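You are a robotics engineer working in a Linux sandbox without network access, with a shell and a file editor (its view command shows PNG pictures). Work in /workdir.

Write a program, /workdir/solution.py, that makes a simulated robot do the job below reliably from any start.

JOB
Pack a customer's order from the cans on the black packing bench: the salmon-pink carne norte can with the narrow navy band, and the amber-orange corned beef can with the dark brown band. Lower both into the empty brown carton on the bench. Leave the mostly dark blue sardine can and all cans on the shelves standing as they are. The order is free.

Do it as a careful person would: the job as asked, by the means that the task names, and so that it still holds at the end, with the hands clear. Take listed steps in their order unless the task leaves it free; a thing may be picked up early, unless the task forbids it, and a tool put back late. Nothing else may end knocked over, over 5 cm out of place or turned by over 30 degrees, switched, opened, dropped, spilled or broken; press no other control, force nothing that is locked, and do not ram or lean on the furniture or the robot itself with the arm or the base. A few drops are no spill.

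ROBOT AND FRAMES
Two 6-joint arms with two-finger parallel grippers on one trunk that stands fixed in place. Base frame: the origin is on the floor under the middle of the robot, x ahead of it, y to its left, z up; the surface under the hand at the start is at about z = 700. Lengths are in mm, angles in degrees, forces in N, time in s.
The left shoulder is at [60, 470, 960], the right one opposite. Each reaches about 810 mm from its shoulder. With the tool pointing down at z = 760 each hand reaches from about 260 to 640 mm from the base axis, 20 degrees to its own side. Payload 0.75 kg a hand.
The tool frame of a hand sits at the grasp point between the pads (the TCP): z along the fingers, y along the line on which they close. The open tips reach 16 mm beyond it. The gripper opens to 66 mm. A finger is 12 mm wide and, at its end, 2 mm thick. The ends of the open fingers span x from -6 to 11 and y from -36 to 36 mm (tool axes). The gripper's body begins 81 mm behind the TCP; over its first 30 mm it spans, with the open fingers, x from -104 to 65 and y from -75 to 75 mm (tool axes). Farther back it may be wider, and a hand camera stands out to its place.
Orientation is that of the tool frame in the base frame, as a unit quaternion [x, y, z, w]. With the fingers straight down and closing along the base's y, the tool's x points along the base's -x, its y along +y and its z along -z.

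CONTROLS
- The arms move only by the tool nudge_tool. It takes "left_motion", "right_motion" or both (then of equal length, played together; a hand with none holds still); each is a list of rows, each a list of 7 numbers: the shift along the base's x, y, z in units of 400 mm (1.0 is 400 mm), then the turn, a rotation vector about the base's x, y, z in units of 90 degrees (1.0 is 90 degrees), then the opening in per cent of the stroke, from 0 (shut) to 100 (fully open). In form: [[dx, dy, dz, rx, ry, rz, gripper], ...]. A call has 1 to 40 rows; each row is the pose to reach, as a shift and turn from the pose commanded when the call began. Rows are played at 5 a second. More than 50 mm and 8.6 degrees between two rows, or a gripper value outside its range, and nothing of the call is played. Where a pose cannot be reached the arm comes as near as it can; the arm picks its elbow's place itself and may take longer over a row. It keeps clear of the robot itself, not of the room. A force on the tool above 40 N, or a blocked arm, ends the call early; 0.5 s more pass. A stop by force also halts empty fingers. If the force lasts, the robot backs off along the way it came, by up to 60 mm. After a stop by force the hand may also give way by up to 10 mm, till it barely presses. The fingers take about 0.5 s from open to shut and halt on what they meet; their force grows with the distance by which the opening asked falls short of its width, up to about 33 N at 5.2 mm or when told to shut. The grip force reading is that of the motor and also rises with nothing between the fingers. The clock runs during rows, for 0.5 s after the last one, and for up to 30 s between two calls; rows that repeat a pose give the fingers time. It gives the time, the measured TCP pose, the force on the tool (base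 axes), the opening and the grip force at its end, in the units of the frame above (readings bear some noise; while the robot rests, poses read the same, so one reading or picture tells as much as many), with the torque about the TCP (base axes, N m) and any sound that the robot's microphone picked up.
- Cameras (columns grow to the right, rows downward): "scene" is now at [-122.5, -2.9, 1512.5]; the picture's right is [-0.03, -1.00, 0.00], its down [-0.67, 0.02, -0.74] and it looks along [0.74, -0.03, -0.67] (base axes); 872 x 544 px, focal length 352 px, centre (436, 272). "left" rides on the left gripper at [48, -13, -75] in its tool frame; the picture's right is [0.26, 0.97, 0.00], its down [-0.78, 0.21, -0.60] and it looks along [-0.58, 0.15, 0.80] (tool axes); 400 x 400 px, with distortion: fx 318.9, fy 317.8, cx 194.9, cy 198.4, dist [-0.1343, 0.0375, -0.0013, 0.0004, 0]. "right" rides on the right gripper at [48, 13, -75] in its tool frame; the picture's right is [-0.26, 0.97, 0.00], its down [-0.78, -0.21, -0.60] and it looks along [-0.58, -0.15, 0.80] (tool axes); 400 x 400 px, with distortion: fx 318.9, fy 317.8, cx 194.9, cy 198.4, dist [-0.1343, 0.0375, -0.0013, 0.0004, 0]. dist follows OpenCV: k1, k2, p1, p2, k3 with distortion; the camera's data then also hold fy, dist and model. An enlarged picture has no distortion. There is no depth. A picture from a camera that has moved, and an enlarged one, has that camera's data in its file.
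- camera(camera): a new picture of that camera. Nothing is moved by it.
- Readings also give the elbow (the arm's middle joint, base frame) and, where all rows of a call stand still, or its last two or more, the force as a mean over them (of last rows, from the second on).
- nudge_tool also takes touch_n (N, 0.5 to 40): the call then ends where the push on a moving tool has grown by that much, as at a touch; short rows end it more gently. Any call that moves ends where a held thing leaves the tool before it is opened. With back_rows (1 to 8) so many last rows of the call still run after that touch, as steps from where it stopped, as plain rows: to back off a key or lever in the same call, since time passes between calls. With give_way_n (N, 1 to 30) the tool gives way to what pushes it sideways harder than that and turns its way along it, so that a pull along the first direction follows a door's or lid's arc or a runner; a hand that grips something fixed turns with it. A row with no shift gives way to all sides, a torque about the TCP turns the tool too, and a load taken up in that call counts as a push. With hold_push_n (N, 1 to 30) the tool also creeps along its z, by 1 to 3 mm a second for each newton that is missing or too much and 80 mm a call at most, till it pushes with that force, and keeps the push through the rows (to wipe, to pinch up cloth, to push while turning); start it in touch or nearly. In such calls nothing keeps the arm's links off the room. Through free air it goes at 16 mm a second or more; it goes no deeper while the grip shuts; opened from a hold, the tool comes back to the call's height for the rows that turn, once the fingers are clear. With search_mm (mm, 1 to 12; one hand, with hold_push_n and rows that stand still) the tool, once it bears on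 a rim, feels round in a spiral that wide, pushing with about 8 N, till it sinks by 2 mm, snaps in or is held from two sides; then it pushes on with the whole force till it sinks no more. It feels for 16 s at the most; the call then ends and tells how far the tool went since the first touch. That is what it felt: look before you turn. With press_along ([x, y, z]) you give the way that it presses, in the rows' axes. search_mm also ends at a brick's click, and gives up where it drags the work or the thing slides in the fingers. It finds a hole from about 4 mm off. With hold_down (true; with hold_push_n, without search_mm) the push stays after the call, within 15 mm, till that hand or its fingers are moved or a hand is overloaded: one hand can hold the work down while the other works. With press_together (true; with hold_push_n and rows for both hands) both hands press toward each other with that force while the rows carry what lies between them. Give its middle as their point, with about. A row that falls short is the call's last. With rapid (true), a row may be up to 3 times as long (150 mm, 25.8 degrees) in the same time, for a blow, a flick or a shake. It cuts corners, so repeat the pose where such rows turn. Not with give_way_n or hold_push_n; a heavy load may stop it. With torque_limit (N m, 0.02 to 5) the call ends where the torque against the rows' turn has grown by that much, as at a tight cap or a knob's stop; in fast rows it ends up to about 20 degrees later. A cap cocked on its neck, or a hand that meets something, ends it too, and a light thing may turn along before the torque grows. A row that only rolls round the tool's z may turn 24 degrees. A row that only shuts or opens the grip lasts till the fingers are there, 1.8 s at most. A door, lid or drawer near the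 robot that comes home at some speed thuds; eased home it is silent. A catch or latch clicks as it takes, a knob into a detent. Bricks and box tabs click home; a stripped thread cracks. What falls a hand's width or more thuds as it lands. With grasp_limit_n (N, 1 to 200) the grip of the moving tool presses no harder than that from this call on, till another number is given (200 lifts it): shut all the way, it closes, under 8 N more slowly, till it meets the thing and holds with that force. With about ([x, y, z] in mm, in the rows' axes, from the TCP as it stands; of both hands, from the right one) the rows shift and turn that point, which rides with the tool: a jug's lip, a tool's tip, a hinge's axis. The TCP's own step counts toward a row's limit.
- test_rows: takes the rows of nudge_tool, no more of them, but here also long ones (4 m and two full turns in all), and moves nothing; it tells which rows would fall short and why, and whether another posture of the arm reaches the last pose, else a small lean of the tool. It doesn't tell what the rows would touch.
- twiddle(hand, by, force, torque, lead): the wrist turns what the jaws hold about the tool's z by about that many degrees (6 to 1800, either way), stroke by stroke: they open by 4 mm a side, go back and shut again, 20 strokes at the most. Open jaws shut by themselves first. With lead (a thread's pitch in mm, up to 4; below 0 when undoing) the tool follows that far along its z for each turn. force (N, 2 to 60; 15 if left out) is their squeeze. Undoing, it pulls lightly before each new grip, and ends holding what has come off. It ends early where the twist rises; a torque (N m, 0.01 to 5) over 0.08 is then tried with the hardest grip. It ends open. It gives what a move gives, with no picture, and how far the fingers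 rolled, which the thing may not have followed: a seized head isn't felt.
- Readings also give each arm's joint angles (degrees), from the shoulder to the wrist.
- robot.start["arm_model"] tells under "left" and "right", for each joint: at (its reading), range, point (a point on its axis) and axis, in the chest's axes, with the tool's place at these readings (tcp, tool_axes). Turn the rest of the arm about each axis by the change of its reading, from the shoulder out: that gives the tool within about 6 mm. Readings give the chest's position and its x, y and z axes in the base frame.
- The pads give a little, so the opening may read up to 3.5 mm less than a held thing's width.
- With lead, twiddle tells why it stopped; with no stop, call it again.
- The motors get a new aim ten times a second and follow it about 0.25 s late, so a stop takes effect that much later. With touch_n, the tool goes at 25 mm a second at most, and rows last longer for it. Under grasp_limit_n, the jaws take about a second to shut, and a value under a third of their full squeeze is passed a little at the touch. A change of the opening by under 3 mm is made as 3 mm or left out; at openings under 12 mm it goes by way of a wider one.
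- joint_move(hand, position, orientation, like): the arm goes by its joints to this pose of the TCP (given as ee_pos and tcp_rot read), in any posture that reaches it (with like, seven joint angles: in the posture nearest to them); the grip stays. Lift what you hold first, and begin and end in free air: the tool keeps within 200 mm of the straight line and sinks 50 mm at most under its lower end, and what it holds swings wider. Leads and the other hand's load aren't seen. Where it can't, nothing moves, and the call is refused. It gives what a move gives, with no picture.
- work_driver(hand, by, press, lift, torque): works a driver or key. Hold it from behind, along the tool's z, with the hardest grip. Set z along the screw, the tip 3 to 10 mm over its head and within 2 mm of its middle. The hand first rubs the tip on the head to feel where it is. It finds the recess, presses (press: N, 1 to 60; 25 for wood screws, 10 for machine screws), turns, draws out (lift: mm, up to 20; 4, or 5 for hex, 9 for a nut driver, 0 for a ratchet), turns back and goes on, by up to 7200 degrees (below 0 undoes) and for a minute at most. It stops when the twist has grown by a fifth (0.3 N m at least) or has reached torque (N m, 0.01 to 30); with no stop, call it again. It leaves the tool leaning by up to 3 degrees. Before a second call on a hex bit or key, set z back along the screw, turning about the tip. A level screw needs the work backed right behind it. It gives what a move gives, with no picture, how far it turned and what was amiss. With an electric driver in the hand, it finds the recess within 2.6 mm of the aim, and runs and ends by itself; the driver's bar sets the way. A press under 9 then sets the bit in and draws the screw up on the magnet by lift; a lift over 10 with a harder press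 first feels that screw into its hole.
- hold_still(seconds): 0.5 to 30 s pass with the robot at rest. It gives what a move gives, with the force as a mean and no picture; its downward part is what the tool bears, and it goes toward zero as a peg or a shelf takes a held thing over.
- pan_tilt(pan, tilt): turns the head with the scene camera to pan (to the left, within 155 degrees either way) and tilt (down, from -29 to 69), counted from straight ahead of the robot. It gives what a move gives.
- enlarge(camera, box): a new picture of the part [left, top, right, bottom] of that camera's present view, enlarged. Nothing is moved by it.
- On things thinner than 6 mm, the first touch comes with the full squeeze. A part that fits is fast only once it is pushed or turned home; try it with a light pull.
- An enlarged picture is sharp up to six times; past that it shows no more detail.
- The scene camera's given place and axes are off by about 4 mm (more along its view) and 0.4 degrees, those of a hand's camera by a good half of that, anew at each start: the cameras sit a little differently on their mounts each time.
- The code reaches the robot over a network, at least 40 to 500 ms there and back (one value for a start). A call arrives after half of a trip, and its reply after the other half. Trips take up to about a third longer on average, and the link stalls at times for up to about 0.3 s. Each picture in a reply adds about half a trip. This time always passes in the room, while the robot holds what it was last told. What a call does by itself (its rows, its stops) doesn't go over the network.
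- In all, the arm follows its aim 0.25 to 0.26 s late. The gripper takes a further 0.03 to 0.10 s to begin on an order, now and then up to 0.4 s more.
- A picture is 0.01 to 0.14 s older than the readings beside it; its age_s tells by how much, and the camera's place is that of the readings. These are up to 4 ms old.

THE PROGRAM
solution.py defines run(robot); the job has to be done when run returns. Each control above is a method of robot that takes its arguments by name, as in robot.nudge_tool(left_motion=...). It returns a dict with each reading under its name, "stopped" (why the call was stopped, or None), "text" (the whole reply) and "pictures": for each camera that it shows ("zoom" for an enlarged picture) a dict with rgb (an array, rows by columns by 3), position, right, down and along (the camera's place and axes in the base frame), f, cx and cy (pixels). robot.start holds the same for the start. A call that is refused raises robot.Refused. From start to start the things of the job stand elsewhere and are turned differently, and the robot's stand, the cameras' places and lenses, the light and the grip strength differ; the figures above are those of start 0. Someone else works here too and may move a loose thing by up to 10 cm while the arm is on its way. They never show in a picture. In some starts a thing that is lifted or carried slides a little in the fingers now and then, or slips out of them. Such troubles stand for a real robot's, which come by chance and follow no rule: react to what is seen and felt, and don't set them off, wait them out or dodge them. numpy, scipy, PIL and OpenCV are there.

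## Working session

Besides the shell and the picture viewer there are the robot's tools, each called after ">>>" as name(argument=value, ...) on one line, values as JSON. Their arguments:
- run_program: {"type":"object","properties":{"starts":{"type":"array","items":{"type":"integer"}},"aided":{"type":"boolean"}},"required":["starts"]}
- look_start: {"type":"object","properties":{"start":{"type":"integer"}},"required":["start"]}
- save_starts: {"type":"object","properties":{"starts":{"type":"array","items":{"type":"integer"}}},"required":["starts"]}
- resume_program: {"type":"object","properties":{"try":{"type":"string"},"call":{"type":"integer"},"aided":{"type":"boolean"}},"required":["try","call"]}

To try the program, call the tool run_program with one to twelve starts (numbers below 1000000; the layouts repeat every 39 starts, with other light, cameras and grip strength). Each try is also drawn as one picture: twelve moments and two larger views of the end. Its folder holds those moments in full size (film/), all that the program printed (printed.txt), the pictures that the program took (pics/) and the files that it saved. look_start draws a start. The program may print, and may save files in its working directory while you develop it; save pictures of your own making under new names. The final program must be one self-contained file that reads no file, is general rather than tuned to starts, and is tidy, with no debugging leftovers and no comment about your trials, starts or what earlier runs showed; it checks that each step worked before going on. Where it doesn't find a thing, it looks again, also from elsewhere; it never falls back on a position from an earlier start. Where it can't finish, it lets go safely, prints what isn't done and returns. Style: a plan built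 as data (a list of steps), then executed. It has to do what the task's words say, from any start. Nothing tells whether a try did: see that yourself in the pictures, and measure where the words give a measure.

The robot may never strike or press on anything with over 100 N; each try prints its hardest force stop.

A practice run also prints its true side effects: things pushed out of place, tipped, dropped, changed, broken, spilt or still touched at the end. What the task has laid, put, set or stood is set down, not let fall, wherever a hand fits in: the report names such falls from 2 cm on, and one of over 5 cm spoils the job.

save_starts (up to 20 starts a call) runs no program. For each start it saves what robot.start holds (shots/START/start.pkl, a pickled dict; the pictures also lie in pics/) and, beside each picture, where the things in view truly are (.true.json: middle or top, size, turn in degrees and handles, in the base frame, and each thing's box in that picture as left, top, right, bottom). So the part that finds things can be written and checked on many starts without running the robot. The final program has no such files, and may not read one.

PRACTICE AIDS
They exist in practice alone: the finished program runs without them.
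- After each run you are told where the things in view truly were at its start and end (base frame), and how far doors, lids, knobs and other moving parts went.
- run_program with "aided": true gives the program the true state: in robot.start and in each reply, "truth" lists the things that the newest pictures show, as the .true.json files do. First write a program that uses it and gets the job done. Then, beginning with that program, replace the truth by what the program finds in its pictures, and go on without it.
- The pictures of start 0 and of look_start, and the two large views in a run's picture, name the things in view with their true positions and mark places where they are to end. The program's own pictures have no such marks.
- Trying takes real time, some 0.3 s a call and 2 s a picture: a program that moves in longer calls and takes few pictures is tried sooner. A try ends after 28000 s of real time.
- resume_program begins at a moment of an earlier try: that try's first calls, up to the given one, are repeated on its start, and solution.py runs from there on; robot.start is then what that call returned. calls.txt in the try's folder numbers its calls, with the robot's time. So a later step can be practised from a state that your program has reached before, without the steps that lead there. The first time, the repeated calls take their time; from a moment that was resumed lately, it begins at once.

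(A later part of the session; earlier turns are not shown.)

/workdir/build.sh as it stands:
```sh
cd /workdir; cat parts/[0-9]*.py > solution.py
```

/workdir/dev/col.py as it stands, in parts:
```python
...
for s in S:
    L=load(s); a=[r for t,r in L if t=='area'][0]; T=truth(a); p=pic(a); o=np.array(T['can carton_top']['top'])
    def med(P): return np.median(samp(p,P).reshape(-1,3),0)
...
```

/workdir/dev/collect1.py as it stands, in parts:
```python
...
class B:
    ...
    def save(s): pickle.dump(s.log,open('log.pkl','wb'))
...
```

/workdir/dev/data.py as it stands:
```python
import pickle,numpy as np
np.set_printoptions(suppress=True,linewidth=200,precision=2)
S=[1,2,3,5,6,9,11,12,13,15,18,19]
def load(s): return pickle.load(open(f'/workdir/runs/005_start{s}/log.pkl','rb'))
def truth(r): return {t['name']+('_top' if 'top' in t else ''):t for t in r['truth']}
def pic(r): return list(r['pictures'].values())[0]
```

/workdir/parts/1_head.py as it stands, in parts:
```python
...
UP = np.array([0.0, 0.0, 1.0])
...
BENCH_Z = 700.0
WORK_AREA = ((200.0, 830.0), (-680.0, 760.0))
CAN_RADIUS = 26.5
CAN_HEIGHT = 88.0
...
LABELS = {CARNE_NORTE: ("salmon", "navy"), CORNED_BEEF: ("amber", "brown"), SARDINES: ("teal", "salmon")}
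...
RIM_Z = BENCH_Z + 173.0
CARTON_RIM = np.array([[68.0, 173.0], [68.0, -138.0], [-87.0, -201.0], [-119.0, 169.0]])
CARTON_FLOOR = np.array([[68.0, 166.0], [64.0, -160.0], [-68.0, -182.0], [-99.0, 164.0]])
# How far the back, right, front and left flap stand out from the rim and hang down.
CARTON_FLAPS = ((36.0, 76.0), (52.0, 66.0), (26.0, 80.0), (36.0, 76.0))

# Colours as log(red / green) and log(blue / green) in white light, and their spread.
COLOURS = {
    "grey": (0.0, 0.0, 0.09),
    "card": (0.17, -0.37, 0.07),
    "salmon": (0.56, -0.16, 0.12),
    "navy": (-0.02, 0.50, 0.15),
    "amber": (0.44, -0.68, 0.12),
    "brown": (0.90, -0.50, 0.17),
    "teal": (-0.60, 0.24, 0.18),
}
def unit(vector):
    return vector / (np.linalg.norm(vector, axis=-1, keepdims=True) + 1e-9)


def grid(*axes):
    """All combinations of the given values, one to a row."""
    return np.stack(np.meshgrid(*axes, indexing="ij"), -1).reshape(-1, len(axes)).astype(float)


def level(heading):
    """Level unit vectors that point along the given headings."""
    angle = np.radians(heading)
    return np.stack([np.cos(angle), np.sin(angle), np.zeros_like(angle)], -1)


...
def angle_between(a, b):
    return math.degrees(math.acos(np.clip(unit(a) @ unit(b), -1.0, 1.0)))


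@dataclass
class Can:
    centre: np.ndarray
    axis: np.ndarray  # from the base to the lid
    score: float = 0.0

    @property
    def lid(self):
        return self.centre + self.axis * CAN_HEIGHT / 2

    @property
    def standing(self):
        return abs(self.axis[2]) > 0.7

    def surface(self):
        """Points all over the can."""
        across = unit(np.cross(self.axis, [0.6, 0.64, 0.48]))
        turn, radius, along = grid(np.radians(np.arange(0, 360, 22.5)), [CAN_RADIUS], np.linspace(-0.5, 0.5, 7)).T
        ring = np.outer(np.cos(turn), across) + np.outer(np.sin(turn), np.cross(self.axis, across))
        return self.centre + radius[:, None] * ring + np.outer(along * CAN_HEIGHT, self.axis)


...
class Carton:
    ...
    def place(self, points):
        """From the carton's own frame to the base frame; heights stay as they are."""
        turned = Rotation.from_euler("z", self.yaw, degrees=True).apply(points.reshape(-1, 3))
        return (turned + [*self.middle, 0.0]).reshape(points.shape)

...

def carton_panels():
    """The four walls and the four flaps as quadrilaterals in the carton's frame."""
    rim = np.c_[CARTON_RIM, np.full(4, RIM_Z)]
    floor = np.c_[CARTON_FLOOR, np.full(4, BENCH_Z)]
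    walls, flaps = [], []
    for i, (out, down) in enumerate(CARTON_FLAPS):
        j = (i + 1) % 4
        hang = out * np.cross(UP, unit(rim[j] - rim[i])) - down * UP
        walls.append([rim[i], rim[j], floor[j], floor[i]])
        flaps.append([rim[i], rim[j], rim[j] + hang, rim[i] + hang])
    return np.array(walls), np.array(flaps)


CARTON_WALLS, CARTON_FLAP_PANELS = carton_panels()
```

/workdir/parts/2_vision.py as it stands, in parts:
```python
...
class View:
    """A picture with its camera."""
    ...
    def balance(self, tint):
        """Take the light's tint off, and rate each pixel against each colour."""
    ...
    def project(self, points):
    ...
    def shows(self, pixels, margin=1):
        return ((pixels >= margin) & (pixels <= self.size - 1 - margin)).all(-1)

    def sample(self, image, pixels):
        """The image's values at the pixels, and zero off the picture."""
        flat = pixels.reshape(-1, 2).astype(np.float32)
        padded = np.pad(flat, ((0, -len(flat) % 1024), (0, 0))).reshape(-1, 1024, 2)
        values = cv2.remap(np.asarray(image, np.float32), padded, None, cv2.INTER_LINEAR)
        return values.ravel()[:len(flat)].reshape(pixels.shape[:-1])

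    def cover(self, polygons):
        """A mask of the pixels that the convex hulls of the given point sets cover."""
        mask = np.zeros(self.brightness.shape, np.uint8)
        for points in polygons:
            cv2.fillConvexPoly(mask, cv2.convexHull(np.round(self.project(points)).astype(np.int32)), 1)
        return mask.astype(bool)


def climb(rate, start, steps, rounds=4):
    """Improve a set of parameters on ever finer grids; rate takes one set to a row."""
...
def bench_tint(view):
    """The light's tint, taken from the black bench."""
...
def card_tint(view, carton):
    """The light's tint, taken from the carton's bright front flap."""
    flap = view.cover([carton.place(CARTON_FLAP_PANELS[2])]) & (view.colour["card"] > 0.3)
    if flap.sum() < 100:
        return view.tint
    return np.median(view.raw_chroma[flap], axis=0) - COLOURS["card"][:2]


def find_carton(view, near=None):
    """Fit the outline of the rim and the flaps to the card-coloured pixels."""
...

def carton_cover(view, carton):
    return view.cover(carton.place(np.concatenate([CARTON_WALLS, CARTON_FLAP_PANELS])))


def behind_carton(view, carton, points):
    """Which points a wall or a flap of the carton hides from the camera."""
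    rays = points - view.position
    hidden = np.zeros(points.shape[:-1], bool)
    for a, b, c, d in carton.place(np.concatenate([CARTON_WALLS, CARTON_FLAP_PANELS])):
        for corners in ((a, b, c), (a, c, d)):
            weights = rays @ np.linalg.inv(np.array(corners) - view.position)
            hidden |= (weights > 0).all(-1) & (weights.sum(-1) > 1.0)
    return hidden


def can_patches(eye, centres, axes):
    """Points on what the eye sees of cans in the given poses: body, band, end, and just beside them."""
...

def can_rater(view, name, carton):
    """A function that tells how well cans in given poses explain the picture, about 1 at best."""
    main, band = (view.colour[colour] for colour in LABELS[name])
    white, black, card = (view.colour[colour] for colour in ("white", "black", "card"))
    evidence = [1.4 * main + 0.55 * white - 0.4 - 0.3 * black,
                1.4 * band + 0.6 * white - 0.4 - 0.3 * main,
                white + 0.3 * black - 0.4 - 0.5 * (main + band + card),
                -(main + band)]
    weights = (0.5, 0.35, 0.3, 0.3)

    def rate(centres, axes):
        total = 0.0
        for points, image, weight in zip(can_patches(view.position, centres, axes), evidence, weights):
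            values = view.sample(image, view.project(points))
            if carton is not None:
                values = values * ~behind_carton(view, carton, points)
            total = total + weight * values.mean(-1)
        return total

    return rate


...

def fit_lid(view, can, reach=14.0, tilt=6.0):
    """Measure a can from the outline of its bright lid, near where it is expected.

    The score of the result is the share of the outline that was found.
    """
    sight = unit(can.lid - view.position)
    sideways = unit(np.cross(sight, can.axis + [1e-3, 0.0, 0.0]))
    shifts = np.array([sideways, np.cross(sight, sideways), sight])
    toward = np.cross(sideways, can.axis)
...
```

View /workdir/pics/a.png

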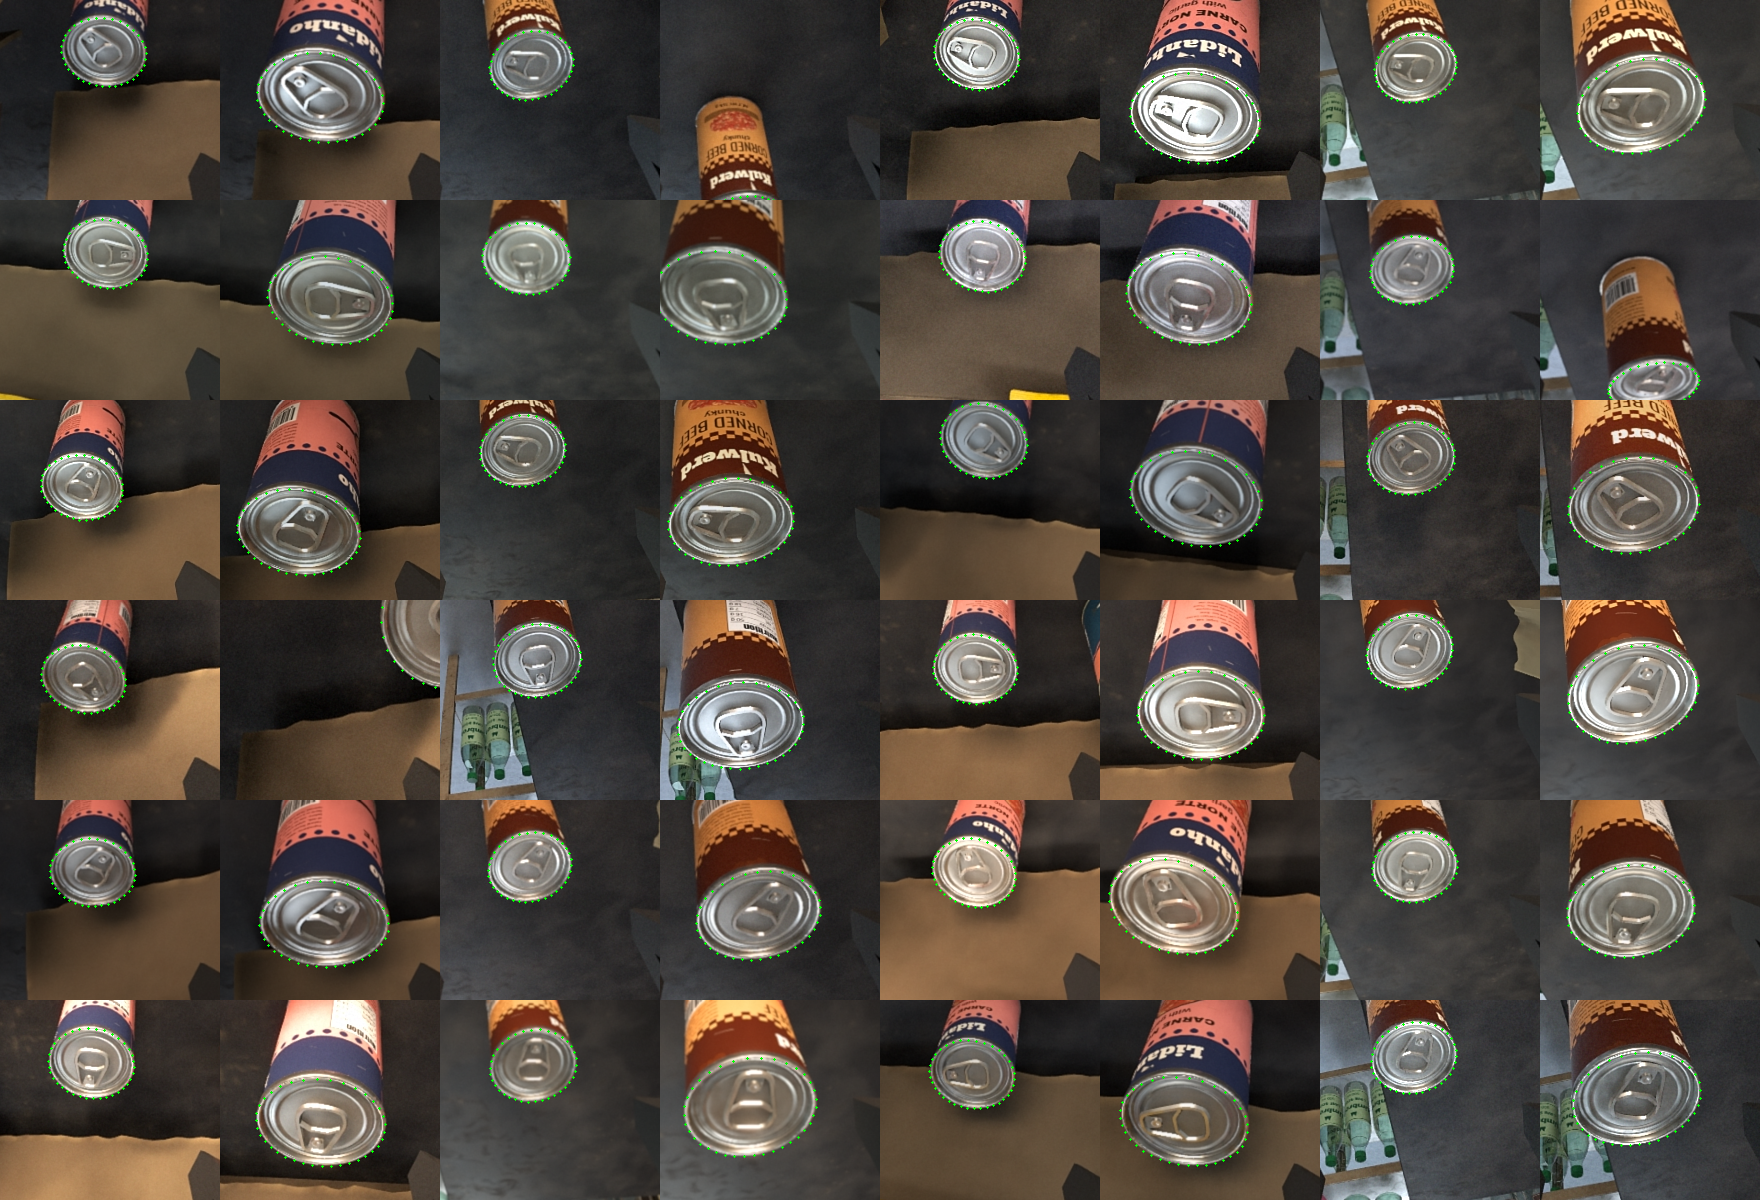

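View /workdir/pics/b.png

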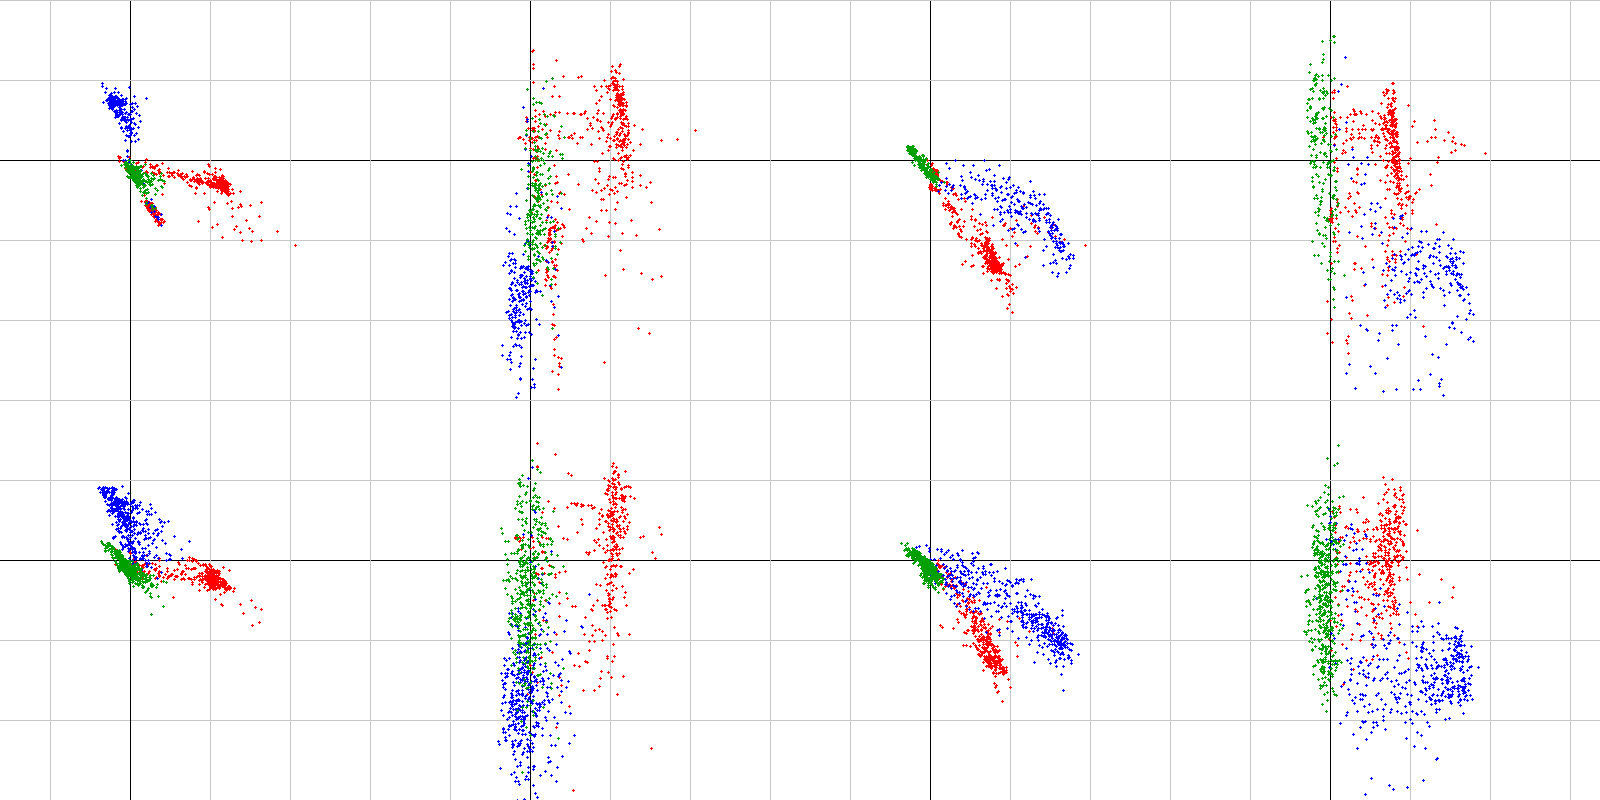

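```bash
cd /workdir; python3 - <<'E'
import re
p='parts/1_head.py'; s=open(p).read()
s=s.replace('''# How far the back, right, front and left flap stand out from the rim and hang down.
CARTON_FLAPS = ((36.0, 76.0), (52.0, 66.0), (26.0, 80.0), (36.0, 76.0))
''','''# The lower edges of the back, right, front and left flap, which hang down outside.
CARTON_HEMS = np.array([[[104.0, 173.0, 797.0], [104.0, -138.0, 797.0]],
                        [[84.0, -188.0, 805.0], [-55.0, -243.0, 805.0]],
                        [[-116.0, -176.0, 790.0], [-152.0, 158.0, 790.0]],
                        [[-112.0, 205.0, 795.0], [68.0, 211.0, 795.0]]])
''')
s=s.replace('''    "grey": (0.0, 0.0, 0.09),
    "card": (0.17, -0.37, 0.07),
    "salmon": (0.56, -0.16, 0.12),
    "navy": (-0.02, 0.50, 0.15),
    "amber": (0.44, -0.68, 0.12),
    "brown": (0.90, -0.50, 0.17),
    "teal": (-0.60, 0.24, 0.18),''','''    "grey": (-0.01, -0.02, 0.09),
    "card": (0.17, -0.37, 0.07),
    "salmon": (0.53, -0.16, 0.11),
    "navy": (-0.05, 0.34, 0.11),
    "amber": (0.39, -0.64, 0.11),
    "brown": (0.74, -0.47, 0.13),
    "teal": (-0.52, 0.20, 0.15),''')
i=s.index('def carton_panels'); 
s=s[:i]+'''def panels(lower_edges):
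    """Quadrilaterals that hang from the four sides of the carton's rim."""
    rim = np.c_[CARTON_RIM, np.full(4, RIM_Z)]
    return np.array([[rim[i], rim[(i + 1) % 4], edge[1], edge[0]] for i, edge in enumerate(lower_edges)])


CARTON_WALLS = panels([[[*CARTON_FLOOR[j % 4], BENCH_Z] for j in (i, i + 1)] for i in range(4)])
CARTON_FLAPS = panels(CARTON_HEMS)
CARTON_PANELS = np.concatenate([CARTON_WALLS, CARTON_FLAPS])


@dataclass
class Pose:
    position: np.ndarray
    rotation: Rotation

    def shifted(self, offset):
        """The pose moved along the base's axes."""
        return Pose(self.position + offset, self.rotation)

    def backed(self, offset):
        """The pose moved along its own axes."""
        return self.shifted(self.rotation.apply(offset))

    def into_tool(self, can):
        inverse = self.rotation.inv()
        return Can(inverse.apply(can.centre - self.position), inverse.apply(can.axis), can.score)

    def from_tool(self, can):
        return Can(self.position + self.rotation.apply(can.centre), self.rotation.apply(can.axis), can.score)


'''
s=s.replace('''@dataclass
class Can:''','''def turn_onto(a, b):
    """The smallest rotation that turns one direction onto another."""
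    return Rotation.from_rotvec(unit(np.cross(a, b)) * angle_between(a, b), degrees=True)


def about_up(angle):
    return Rotation.from_euler("z", angle, degrees=True)


@dataclass
class Can:''')
s=s.replace('turned = Rotation.from_euler("z", self.yaw, degrees=True).apply(points.reshape(-1, 3))','turned = about_up(self.yaw).apply(points.reshape(-1, 3))')
s=s.replace('''    def surface(self):''','''    @property
    def lowest(self):
        rise = abs(self.axis[2])
        return self.centre[2] - rise * CAN_HEIGHT / 2 - math.sqrt(max(1.0 - rise ** 2, 0.0)) * CAN_RADIUS

    def surface(self):''')
open(p,'w').write(s)

p='parts/2_vision.py'; s=open(p).read()
s=s.replace('CARTON_FLAP_PANELS','CARTON_FLAPS').replace('np.concatenate([CARTON_WALLS, CARTON_FLAPS])','CARTON_PANELS')
i=s.index('def carton_cover'); j=s.index('def behind_carton')
s=s[:i]+'''class BenchMap:
    """Where the bench is, and how high other cartons with their goods rise on it."""

    CELL = 4.0
    CORNER = np.array([60.0, -780.0])
    SHAPE = (230, 410)

    def __init__(self, view, carton):
        cells = np.c_[grid(*map(np.arange, self.SHAPE)) * self.CELL + self.CORNER, np.zeros(np.prod(self.SHAPE))]
        cells = cells.reshape(*self.SHAPE, 3)
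        packing = cv2.dilate(np.uint8(view.cover(carton.place(CARTON_PANELS))), np.ones((9, 9), np.uint8))

        def seen(image, height):
            return view.sample(image, view.project(cells + height * UP))

        def patches(mask, width):
            mask = cv2.morphologyEx(np.uint8(mask), cv2.MORPH_OPEN, np.ones((width, width), np.uint8))
            count, labels = cv2.connectedComponents(mask)
            return sorted((labels == label for label in range(1, count)), key=np.sum, reverse=True)

        def hull(mask):
            filled = np.zeros(self.SHAPE, np.uint8)
            return cv2.fillConvexPoly(filled, cv2.convexHull(cv2.findNonZero(np.uint8(mask))), 1) > 0

        brightness = seen(view.brightness, BENCH_Z)
        grey = (seen(view.colour["grey"], BENCH_Z) > 0.5) & (cells[..., 0] > 300) & (cells[..., 0] < 900)
        dark = grey & (brightness < np.median(brightness[grey]) + 0.3)
        hidden = seen(packing, BENCH_Z) > 0.5
        bench = hull(patches(dark | hidden, 7)[0] & dark)
        bench = np.maximum.accumulate(bench[::-1], axis=0)[::-1]

        # A flap's hem hangs a little above the bench; goods are heaped up behind the front edge.
        hem = BENCH_Z + 20.0
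        card = (seen(view.colour["card"], hem) > 0.6) & (seen(view.brightness, hem) > 4.0)
        self.heights = np.zeros(self.SHAPE, np.float32)
        for patch in patches(card & (seen(packing, hem) < 0.5) & bench, 11):
            if patch.sum() * self.CELL ** 2 > 6000:
                block = np.maximum.accumulate(hull(patch), axis=0)
                heap = np.minimum(RIM_Z + 0.6 * self.CELL * block.cumsum(axis=0), RIM_Z + 75.0)
                self.heights = np.maximum(self.heights, heap * block)
        widen = np.ones((15, 15), np.uint8)
        self.free = (cv2.dilate(np.uint8(bench), widen) > 0) & (cv2.erode(self.heights, widen) == 0)

    @classmethod
    def index(cls, points):
        cells = np.round((points[..., :2] - cls.CORNER) / cls.CELL).astype(int)
        return np.clip(cells[..., 0], 0, cls.SHAPE[0] - 1), np.clip(cells[..., 1], 0, cls.SHAPE[1] - 1)


'''+s[j:]
i=s.index('def can_rater'); j=s.index('def fit_lid')
s=s[:i]+'''def can_rater(view, name, carton, distance):
    """A function that tells how well cans in given poses explain the picture, about 1 at best."""
    main, band = (view.colour[colour] for colour in LABELS[name])
    white, black, card = (view.colour[colour] for colour in ("white", "black", "card"))
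    evidence = [1.4 * main + 0.55 * white - 0.4 - 0.3 * black,
                1.4 * band + 0.6 * white - 0.4 - 0.3 * main,
                white + 0.3 * black - 0.4 - 0.5 * (main + band + card),
                -(main + band)]
    evidence = [cv2.GaussianBlur(image, (0, 0), 2.0 * view.focal[0] / distance) for image in evidence]
    weights = (0.5, 0.35, 0.3, 0.3)

    def rate(centres, axes):
        total = 0.0
        for points, image, weight in zip(can_patches(view.position, centres, axes), evidence, weights):
            pixels = view.project(points)
            visible = view.shows(pixels) & ~behind_carton(view, carton, points)
            total = total + weight * (view.sample(image, pixels) * visible).mean(-1) / (0.25 + 0.75 * visible.mean(-1))
        return total

    return rate


def resting(poses, standing):
    """Centres and axes of cans that stand, or lie, at poses given as x, y and heading."""
    height = BENCH_Z + (CAN_HEIGHT / 2 if standing else CAN_RADIUS)
    centres = np.c_[poses[:, :2], np.full(len(poses), height)]
    return centres, np.tile(UP, (len(poses), 1)) if standing else level(poses[:, 2])


def spots_round(point, reach):
    span = np.arange(-reach, reach + 0.1, 6.0)
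    return point[:2] + grid(span, span)


def find_cans(view, name, carton, spots):
    """The standing or lying cans at the spots that best explain the label's colours, best first."""
    distance = np.linalg.norm(np.r_[spots.mean(0), BENCH_Z + CAN_HEIGHT / 2] - view.position)
    rate = can_rater(view, name, carton, distance)
    label = cv2.GaussianBlur(sum(view.colour[colour] for colour in LABELS[name]), (0, 0), 5.0 * view.focal[0] / distance)
    found = []
    for standing, heights, headings, stride in ((True, (15, 40, 75), [0], 1), (False, (35,), range(0, 360, 20), 3)):
        seen = np.max([view.sample(label, view.project(np.c_[spots, np.full(len(spots), BENCH_Z + height)]))
                       for height in heights], axis=0)
        likely = spots[seen > 0.08][::stride]
        if not len(likely):
            continue
        poses = np.concatenate([np.c_[likely, np.full(len(likely), heading)] for heading in headings])
        rates = rate(*resting(poses, standing))
        for _ in range(3):
            if rates.max() <= 0.0:
                break
            start = poses[rates.argmax()]
            rates[np.linalg.norm(poses[:, :2] - start[:2], axis=1) < 50.0] = -1.0
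            pose, score = climb(lambda trials: rate(*resting(trials, standing)), start, (4, 4, 0 if standing else 6))
            found.append(Can(*(part[0] for part in resting(pose[None], standing)), score))
    return sorted(found, key=lambda can: -can.score)


'''+s[j:]
open(p,'w').write(s)
E
cat > dev/t1.py <<'E'
import sys,time; sys.path[:0]=['dev','.']
from data import *; from solution import *
from PIL import Image
out=[];maps=[]
for s in S:
    L=load(s); a=[r for t,r in L if t=='area'][0]; T=truth(a); t0=time.time()
    v=View(pic(a)); v.balance(bench_tint(v)); t1=v.tint; c=find_carton(v); v.balance(card_tint(v,c)); c=find_carton(v,c)
    o=np.array(T['can carton_top']['top']); B=BenchMap(v,c)
    print(s,'carton',c.middle-o[:2],round(c.yaw,1),round(c.score,2),end=' | ')
    im=pic(a)['rgb'].copy()
    for q in c.place(CARTON_FLAPS): cv2.polylines(im,[np.round(v.project(q)).astype(np.int32)],True,(0,255,0),1)
    sp=grid(np.arange(*WORK_AREA[0],6),np.arange(*WORK_AREA[1],6)); sp=sp[B.free[B.index(sp)]]
    m=np.dstack([B.free*90,np.clip(B.heights-700,0,255),B.free*90]).astype(np.uint8)
    for n in LABELS:
        ks=find_cans(v,n,c,sp); k=ks[0]; tr=np.array(T[n]['centre']) if n in T else o+[114,456,40]
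        other=[x.score for x in ks if np.linalg.norm(x.centre-tr)>70]; ly=[x.score for x in ks if not x.standing]
        print((k.centre-tr).round()[:2],'S' if k.standing else 'L','%.2f (far %.2f, lying %.2f)'%(k.score,max(other+[0]),max(ly+[0])),end=' ')
        z=[r for t,r in L if t=='zoom '+n]
        if z:
            w=View(pic(z[0]),v.tint); ks=find_cans(w,n,c,spots_round(k.centre,30)); f=fit_lid(w,ks[0],reach=8,tilt=0.5); print('Z',(ks[0].centre-tr).round()[:2],'%.2f/%.2f'%(ks[0].score,max([x.score for x in ks if not x.standing]+[0])),(f.centre-tr).round(),round(f.score,2),end=' | ')
        cv2.circle(m,(int(B.index(tr)[1]),int(B.index(tr)[0])),7,(255,255,0),-1)
    print(round(time.time()-t0,1)); out.append(im[130:460,100:800]); maps.append(m[::-1,::-1])
Image.fromarray(np.vstack([np.hstack(out[0:2])]+[np.pad(np.hstack(maps[i:i+3]),((0,4),(0,1400-1230),(0,0))) for i in (0,3,6,9)])).save('pics/a.png')
E
sh build.sh; python3 dev/t1.py
```

```text
1 carton [6.12 1.25] -1.4 1.1 | [-288. -618.] L 0.25 (far 0.25, lying 0.25) Traceback (most recent call last):
  File "/workdir/dev/t1.py", line 20, in <module>
    w=View(pic(z[0]),v.tint); ks=find_cans(w,n,c,spots_round(k.centre,30)); f=fit_lid(w,ks[0],reach=8,tilt=0.5); print('Z',(ks[0].centre-tr).round()[:2],'%.2f/%.2f'%(ks[0].score,max([x.score for x in ks if not x.standing]+[0])),(f.centre-tr).round(),round(f.score,2),end=' | ')
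                                                                                        ~~^^^
IndexError: list index out of range
```

View /workdir/pics/a.png

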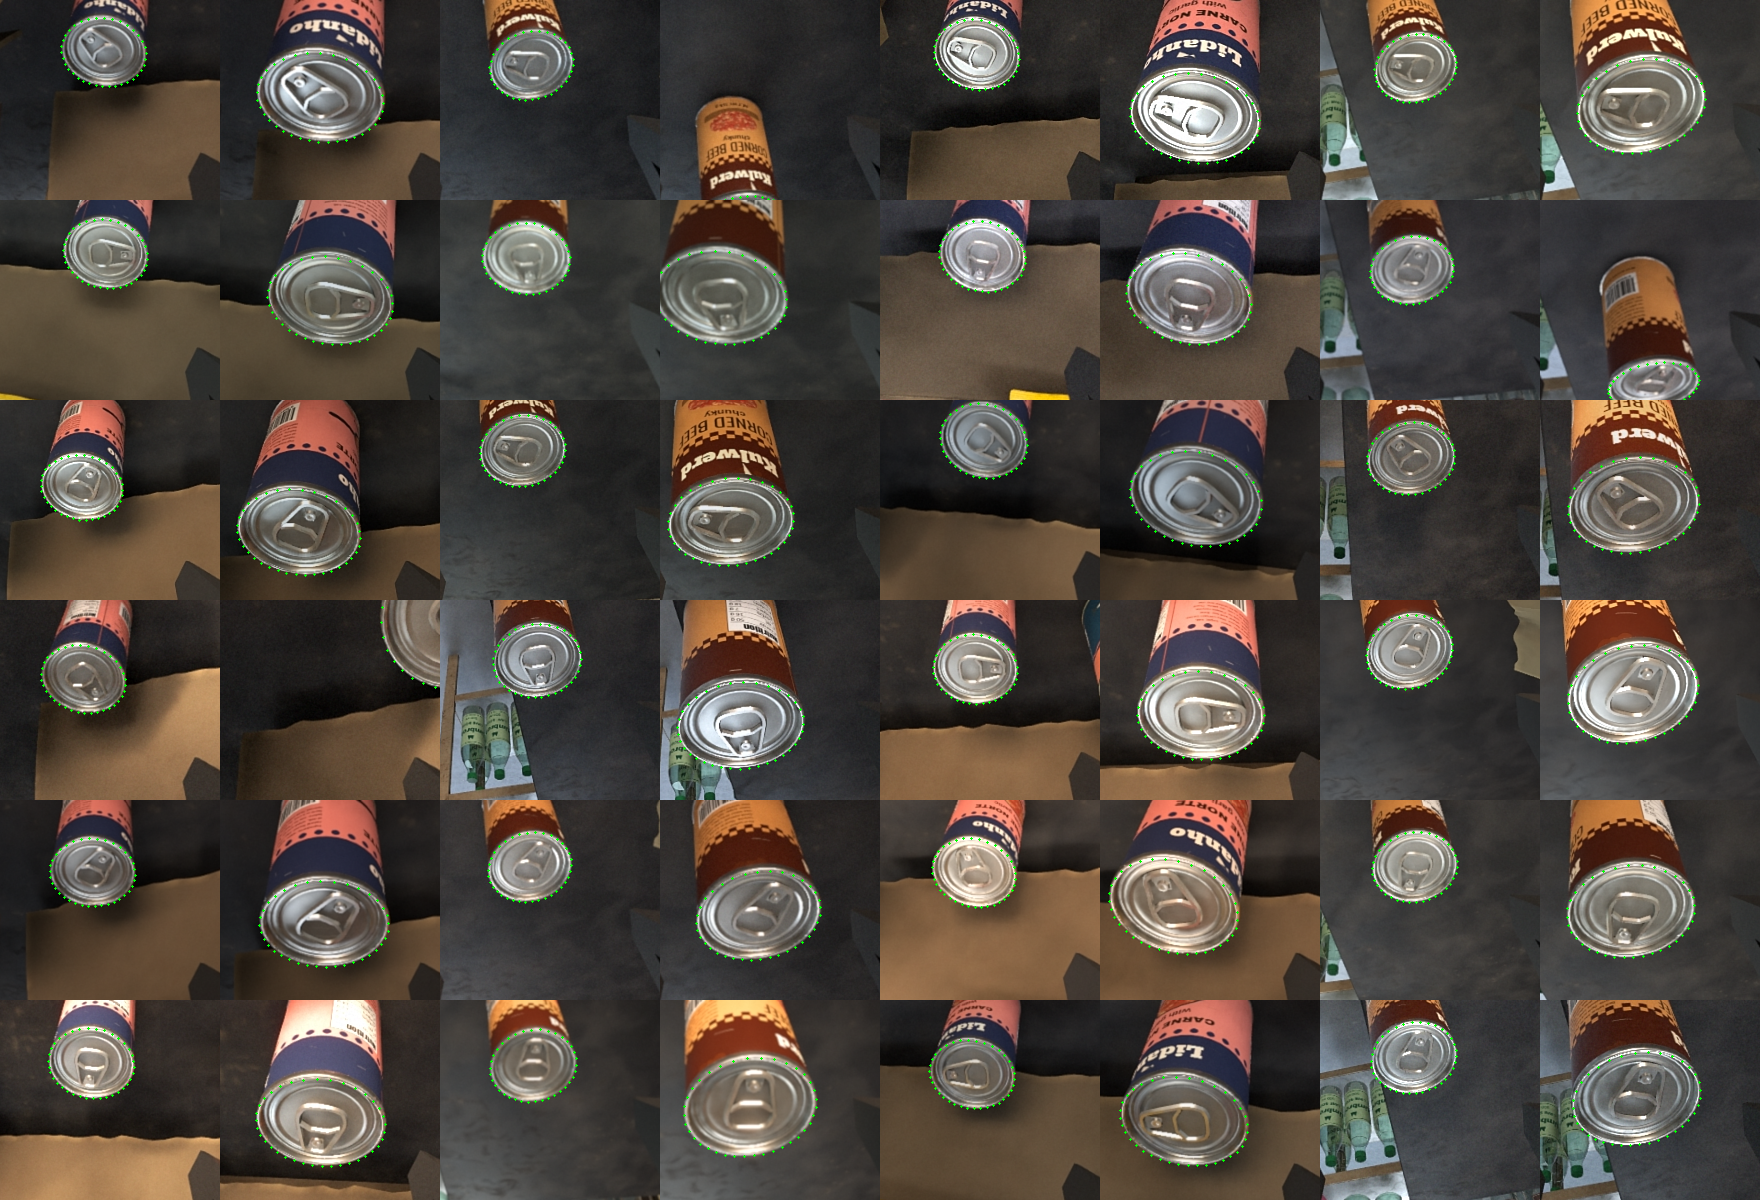

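```bash
cd /workdir; sed -i 's/spots_round(k.centre,30)/spots_round(tr,30)/' dev/t1.py; python3 dev/t1.py; cat > dev/t3.py <<'E'
import sys,time; sys.path[:0]=['dev','.']
from data import *; from solution import *
from PIL import Image
L=pickle.load(open('runs/003_start0/log.pkl','rb')); p=pic([r for t,r in L if t=='zoom'][2]); v=View(p,(0.02,0.0)); c=find_carton(v,Carton(np.array([436,-26.]),0)); print(c)
im=p['rgb'].copy()
for q in c.place(CARTON_FLAPS): cv2.polylines(im,[np.round(v.project(q)).astype(np.int32)],True,(0,255,0),1)
for q in c.place(CARTON_WALLS): cv2.polylines(im,[np.round(v.project(q[2:])).astype(np.int32)],True,(255,0,255),1)
Image.fromarray(im[90:440,130:740]).resize((1220,700),Image.LANCZOS).save('pics/b.png')
E
python3 dev/t3.py
```

```text
1 carton [6.12 1.25] -1.4 1.1 | [-288. -618.] L 0.25 (far 0.25, lying 0.25) Z [6. 4.] 0.31/0.00 [ 29.  13. -21.] 0.6 | [10.  3.] S 0.47 (far 0.00, lying 0.24) Z [5. 5.] 0.59/0.29 [ 16.   2. -10.] 0.85 | [4. 6.] S 0.28 (far 0.26, lying 0.21) 2.1
2 carton [-7.5 -6. ] -0.4 1.27 | [-10.  -4.] S 0.60 (far 0.11, lying 0.28) Z [-11.  -5.] 0.64/0.28 [-6. -4. -7.] 0.95 | [-8. -8.] S 0.51 (far 0.27, lying 0.27) Z [-8. -7.] 0.61/0.28 [-5. -7. -2.] 0.78 | [ 171. -828.] L 0.26 (far 0.26, lying 0.26) 2.6
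3 carton [8.38 1.88] -1.6 1.08 | [10.  8.] S 0.65 (far 0.03, lying 0.35) Z [10.  6.] 0.66/0.36 [ 9.  6. -0.] 1.0 | [8. 3.] S 0.48 (far 0.27, lying 0.27) Z [6. 4.] 0.63/0.35 [14.  0. -7.] 0.9 | [ 223. -840.] L 0.16 (far 0.16, lying 0.16) 2.5
5 carton [-4.25 -6.12] -0.1 1.16 | [-7. -8.] S 0.65 (far 0.12, lying 0.36) Z [-9. -8.] 0.66/0.41 [  2.  -4. -13.] 1.0 | [-4. -5.] S 0.43 (far 0.30, lying 0.30) Z [-8. -3.] 0.51/0.24 [ 10. -10. -17.] 0.87 | [ 183. -843.] L 0.27 (far 0.27, lying 0.27) 2.5
6 carton [ 3.75 -4.5 ] -0.5 1.24 | [ 2. -2.] S 0.70 (far 0.17, lying 0.35) Z [ 2. -3.] 0.75/0.36 [ 5. -2. -5.] 0.97 | [ 5. -2.] S 0.42 (far 0.13, lying 0.21) Z [ 2. -0.] 0.55/0.28 [ 12.  -4. -12.] 0.95 | [-0. -4.] S 0.25 (far 0.18, lying 0.15) 4.0
9 carton [ 0.38 -2.88] -0.5 1.19 | [3. 0.] S 0.72 (far 0.16, lying 0.32) Z [2. 0.] 0.74/0.30 [ 7.  2. -6.] 1.0 | [ 6. -6.] S 0.37 (far 0.10, lying 0.10) Z [ 1. -2.] 0.47/0.16 [ 14.  -7. -11.] 0.83 | [-0.  2.] S 0.28 (far 0.20, lying 0.20) 4.0
11 carton [ 5.62 -2.62] -0.9 1.3 | [ 6. -1.] S 0.50 (far 0.26, lying 0.26) Z [ 6. -2.] 0.47/0.20 [11. -1. -6.] 0.9 | [ 8. -7.] S 0.52 (far 0.05, lying 0.23) Z [ 8. -4.] 0.58/0.24 [ 21. -12. -14.] 0.9 | [ 276. -853.] S 0.23 (far 0.23, lying 0.17) 2.7
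12 carton [ 4.62 -0.75] -1.4 1.13 | [6. 4.] S 0.68 (far 0.19, lying 0.31) Z [5. 4.] 0.70/0.29 [2. 2. 2.] 1.0 | [5. 6.] S 0.32 (far 0.00, lying 0.15) Z [2. 5.] 0.45/0.25 [ 9.  2. -5.] 0.95 | [3. 3.] S 0.35 (far 0.13, lying 0.23) 3.5
13 carton [ 4.38 -4.5 ] -0.6 1.26 | [ 5. -2.] S 0.65 (far 0.24, lying 0.36) Z [ 4. -2.] 0.72/0.39 [ 2. -3.  0.] 1.0 | [4. 1.] S 0.47 (far 0.18, lying 0.28) Z [2. 1.] 0.58/0.34 [ 15.  -5. -12.] 0.87 | [  17. -258.] L 0.21 (far 0.21, lying 0.21) 3.0
15 carton [ 8.75 -0.75] -1.0 1.05 | [8. 6.] S 0.68 (far 0.22, lying 0.39) Z [6. 4.] 0.70/0.44 [ 7.  4. -1.] 0.97 | [14. -4.] S 0.55 (far 0.29, lying 0.29) Z [12. -4.] 0.67/0.36 [12. -3.  2.] 0.87 | [ 174. -805.] L 0.29 (far 0.29, lying 0.29) 2.3
18 carton [5.  1.5] -0.2 1.26 | [2. 2.] S 0.64 (far 0.24, lying 0.27) Z [2. 2.] 0.66/0.24 [ 6.  4. -6.] 0.92 | [6. 2.] S 0.45 (far 0.08, lying 0.15) Z [6. 4.] 0.55/0.19 [ 17.   1. -11.] 0.88 | [-1.  3.] S 0.16 (far 0.14, lying 0.14) 3.1
19 carton [2.88 1.75] -0.4 1.19 | [3. 6.] S 0.58 (far 0.16, lying 0.26) Z [2. 4.] 0.60/0.29 [ 17.  11. -16.] 0.95 | [4. 2.] S 0.42 (far 0.12, lying 0.18) Z [2. 6.] 0.51/0.24 [ 16.  -1. -14.] 0.83 | [-2.  4.] S 0.26 (far 0.22, lying 0.22) 3.4
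Carton(middle=array([436.  , -19.25]), yaw=np.float64(-0.375), score=1.2431060075759888)
```

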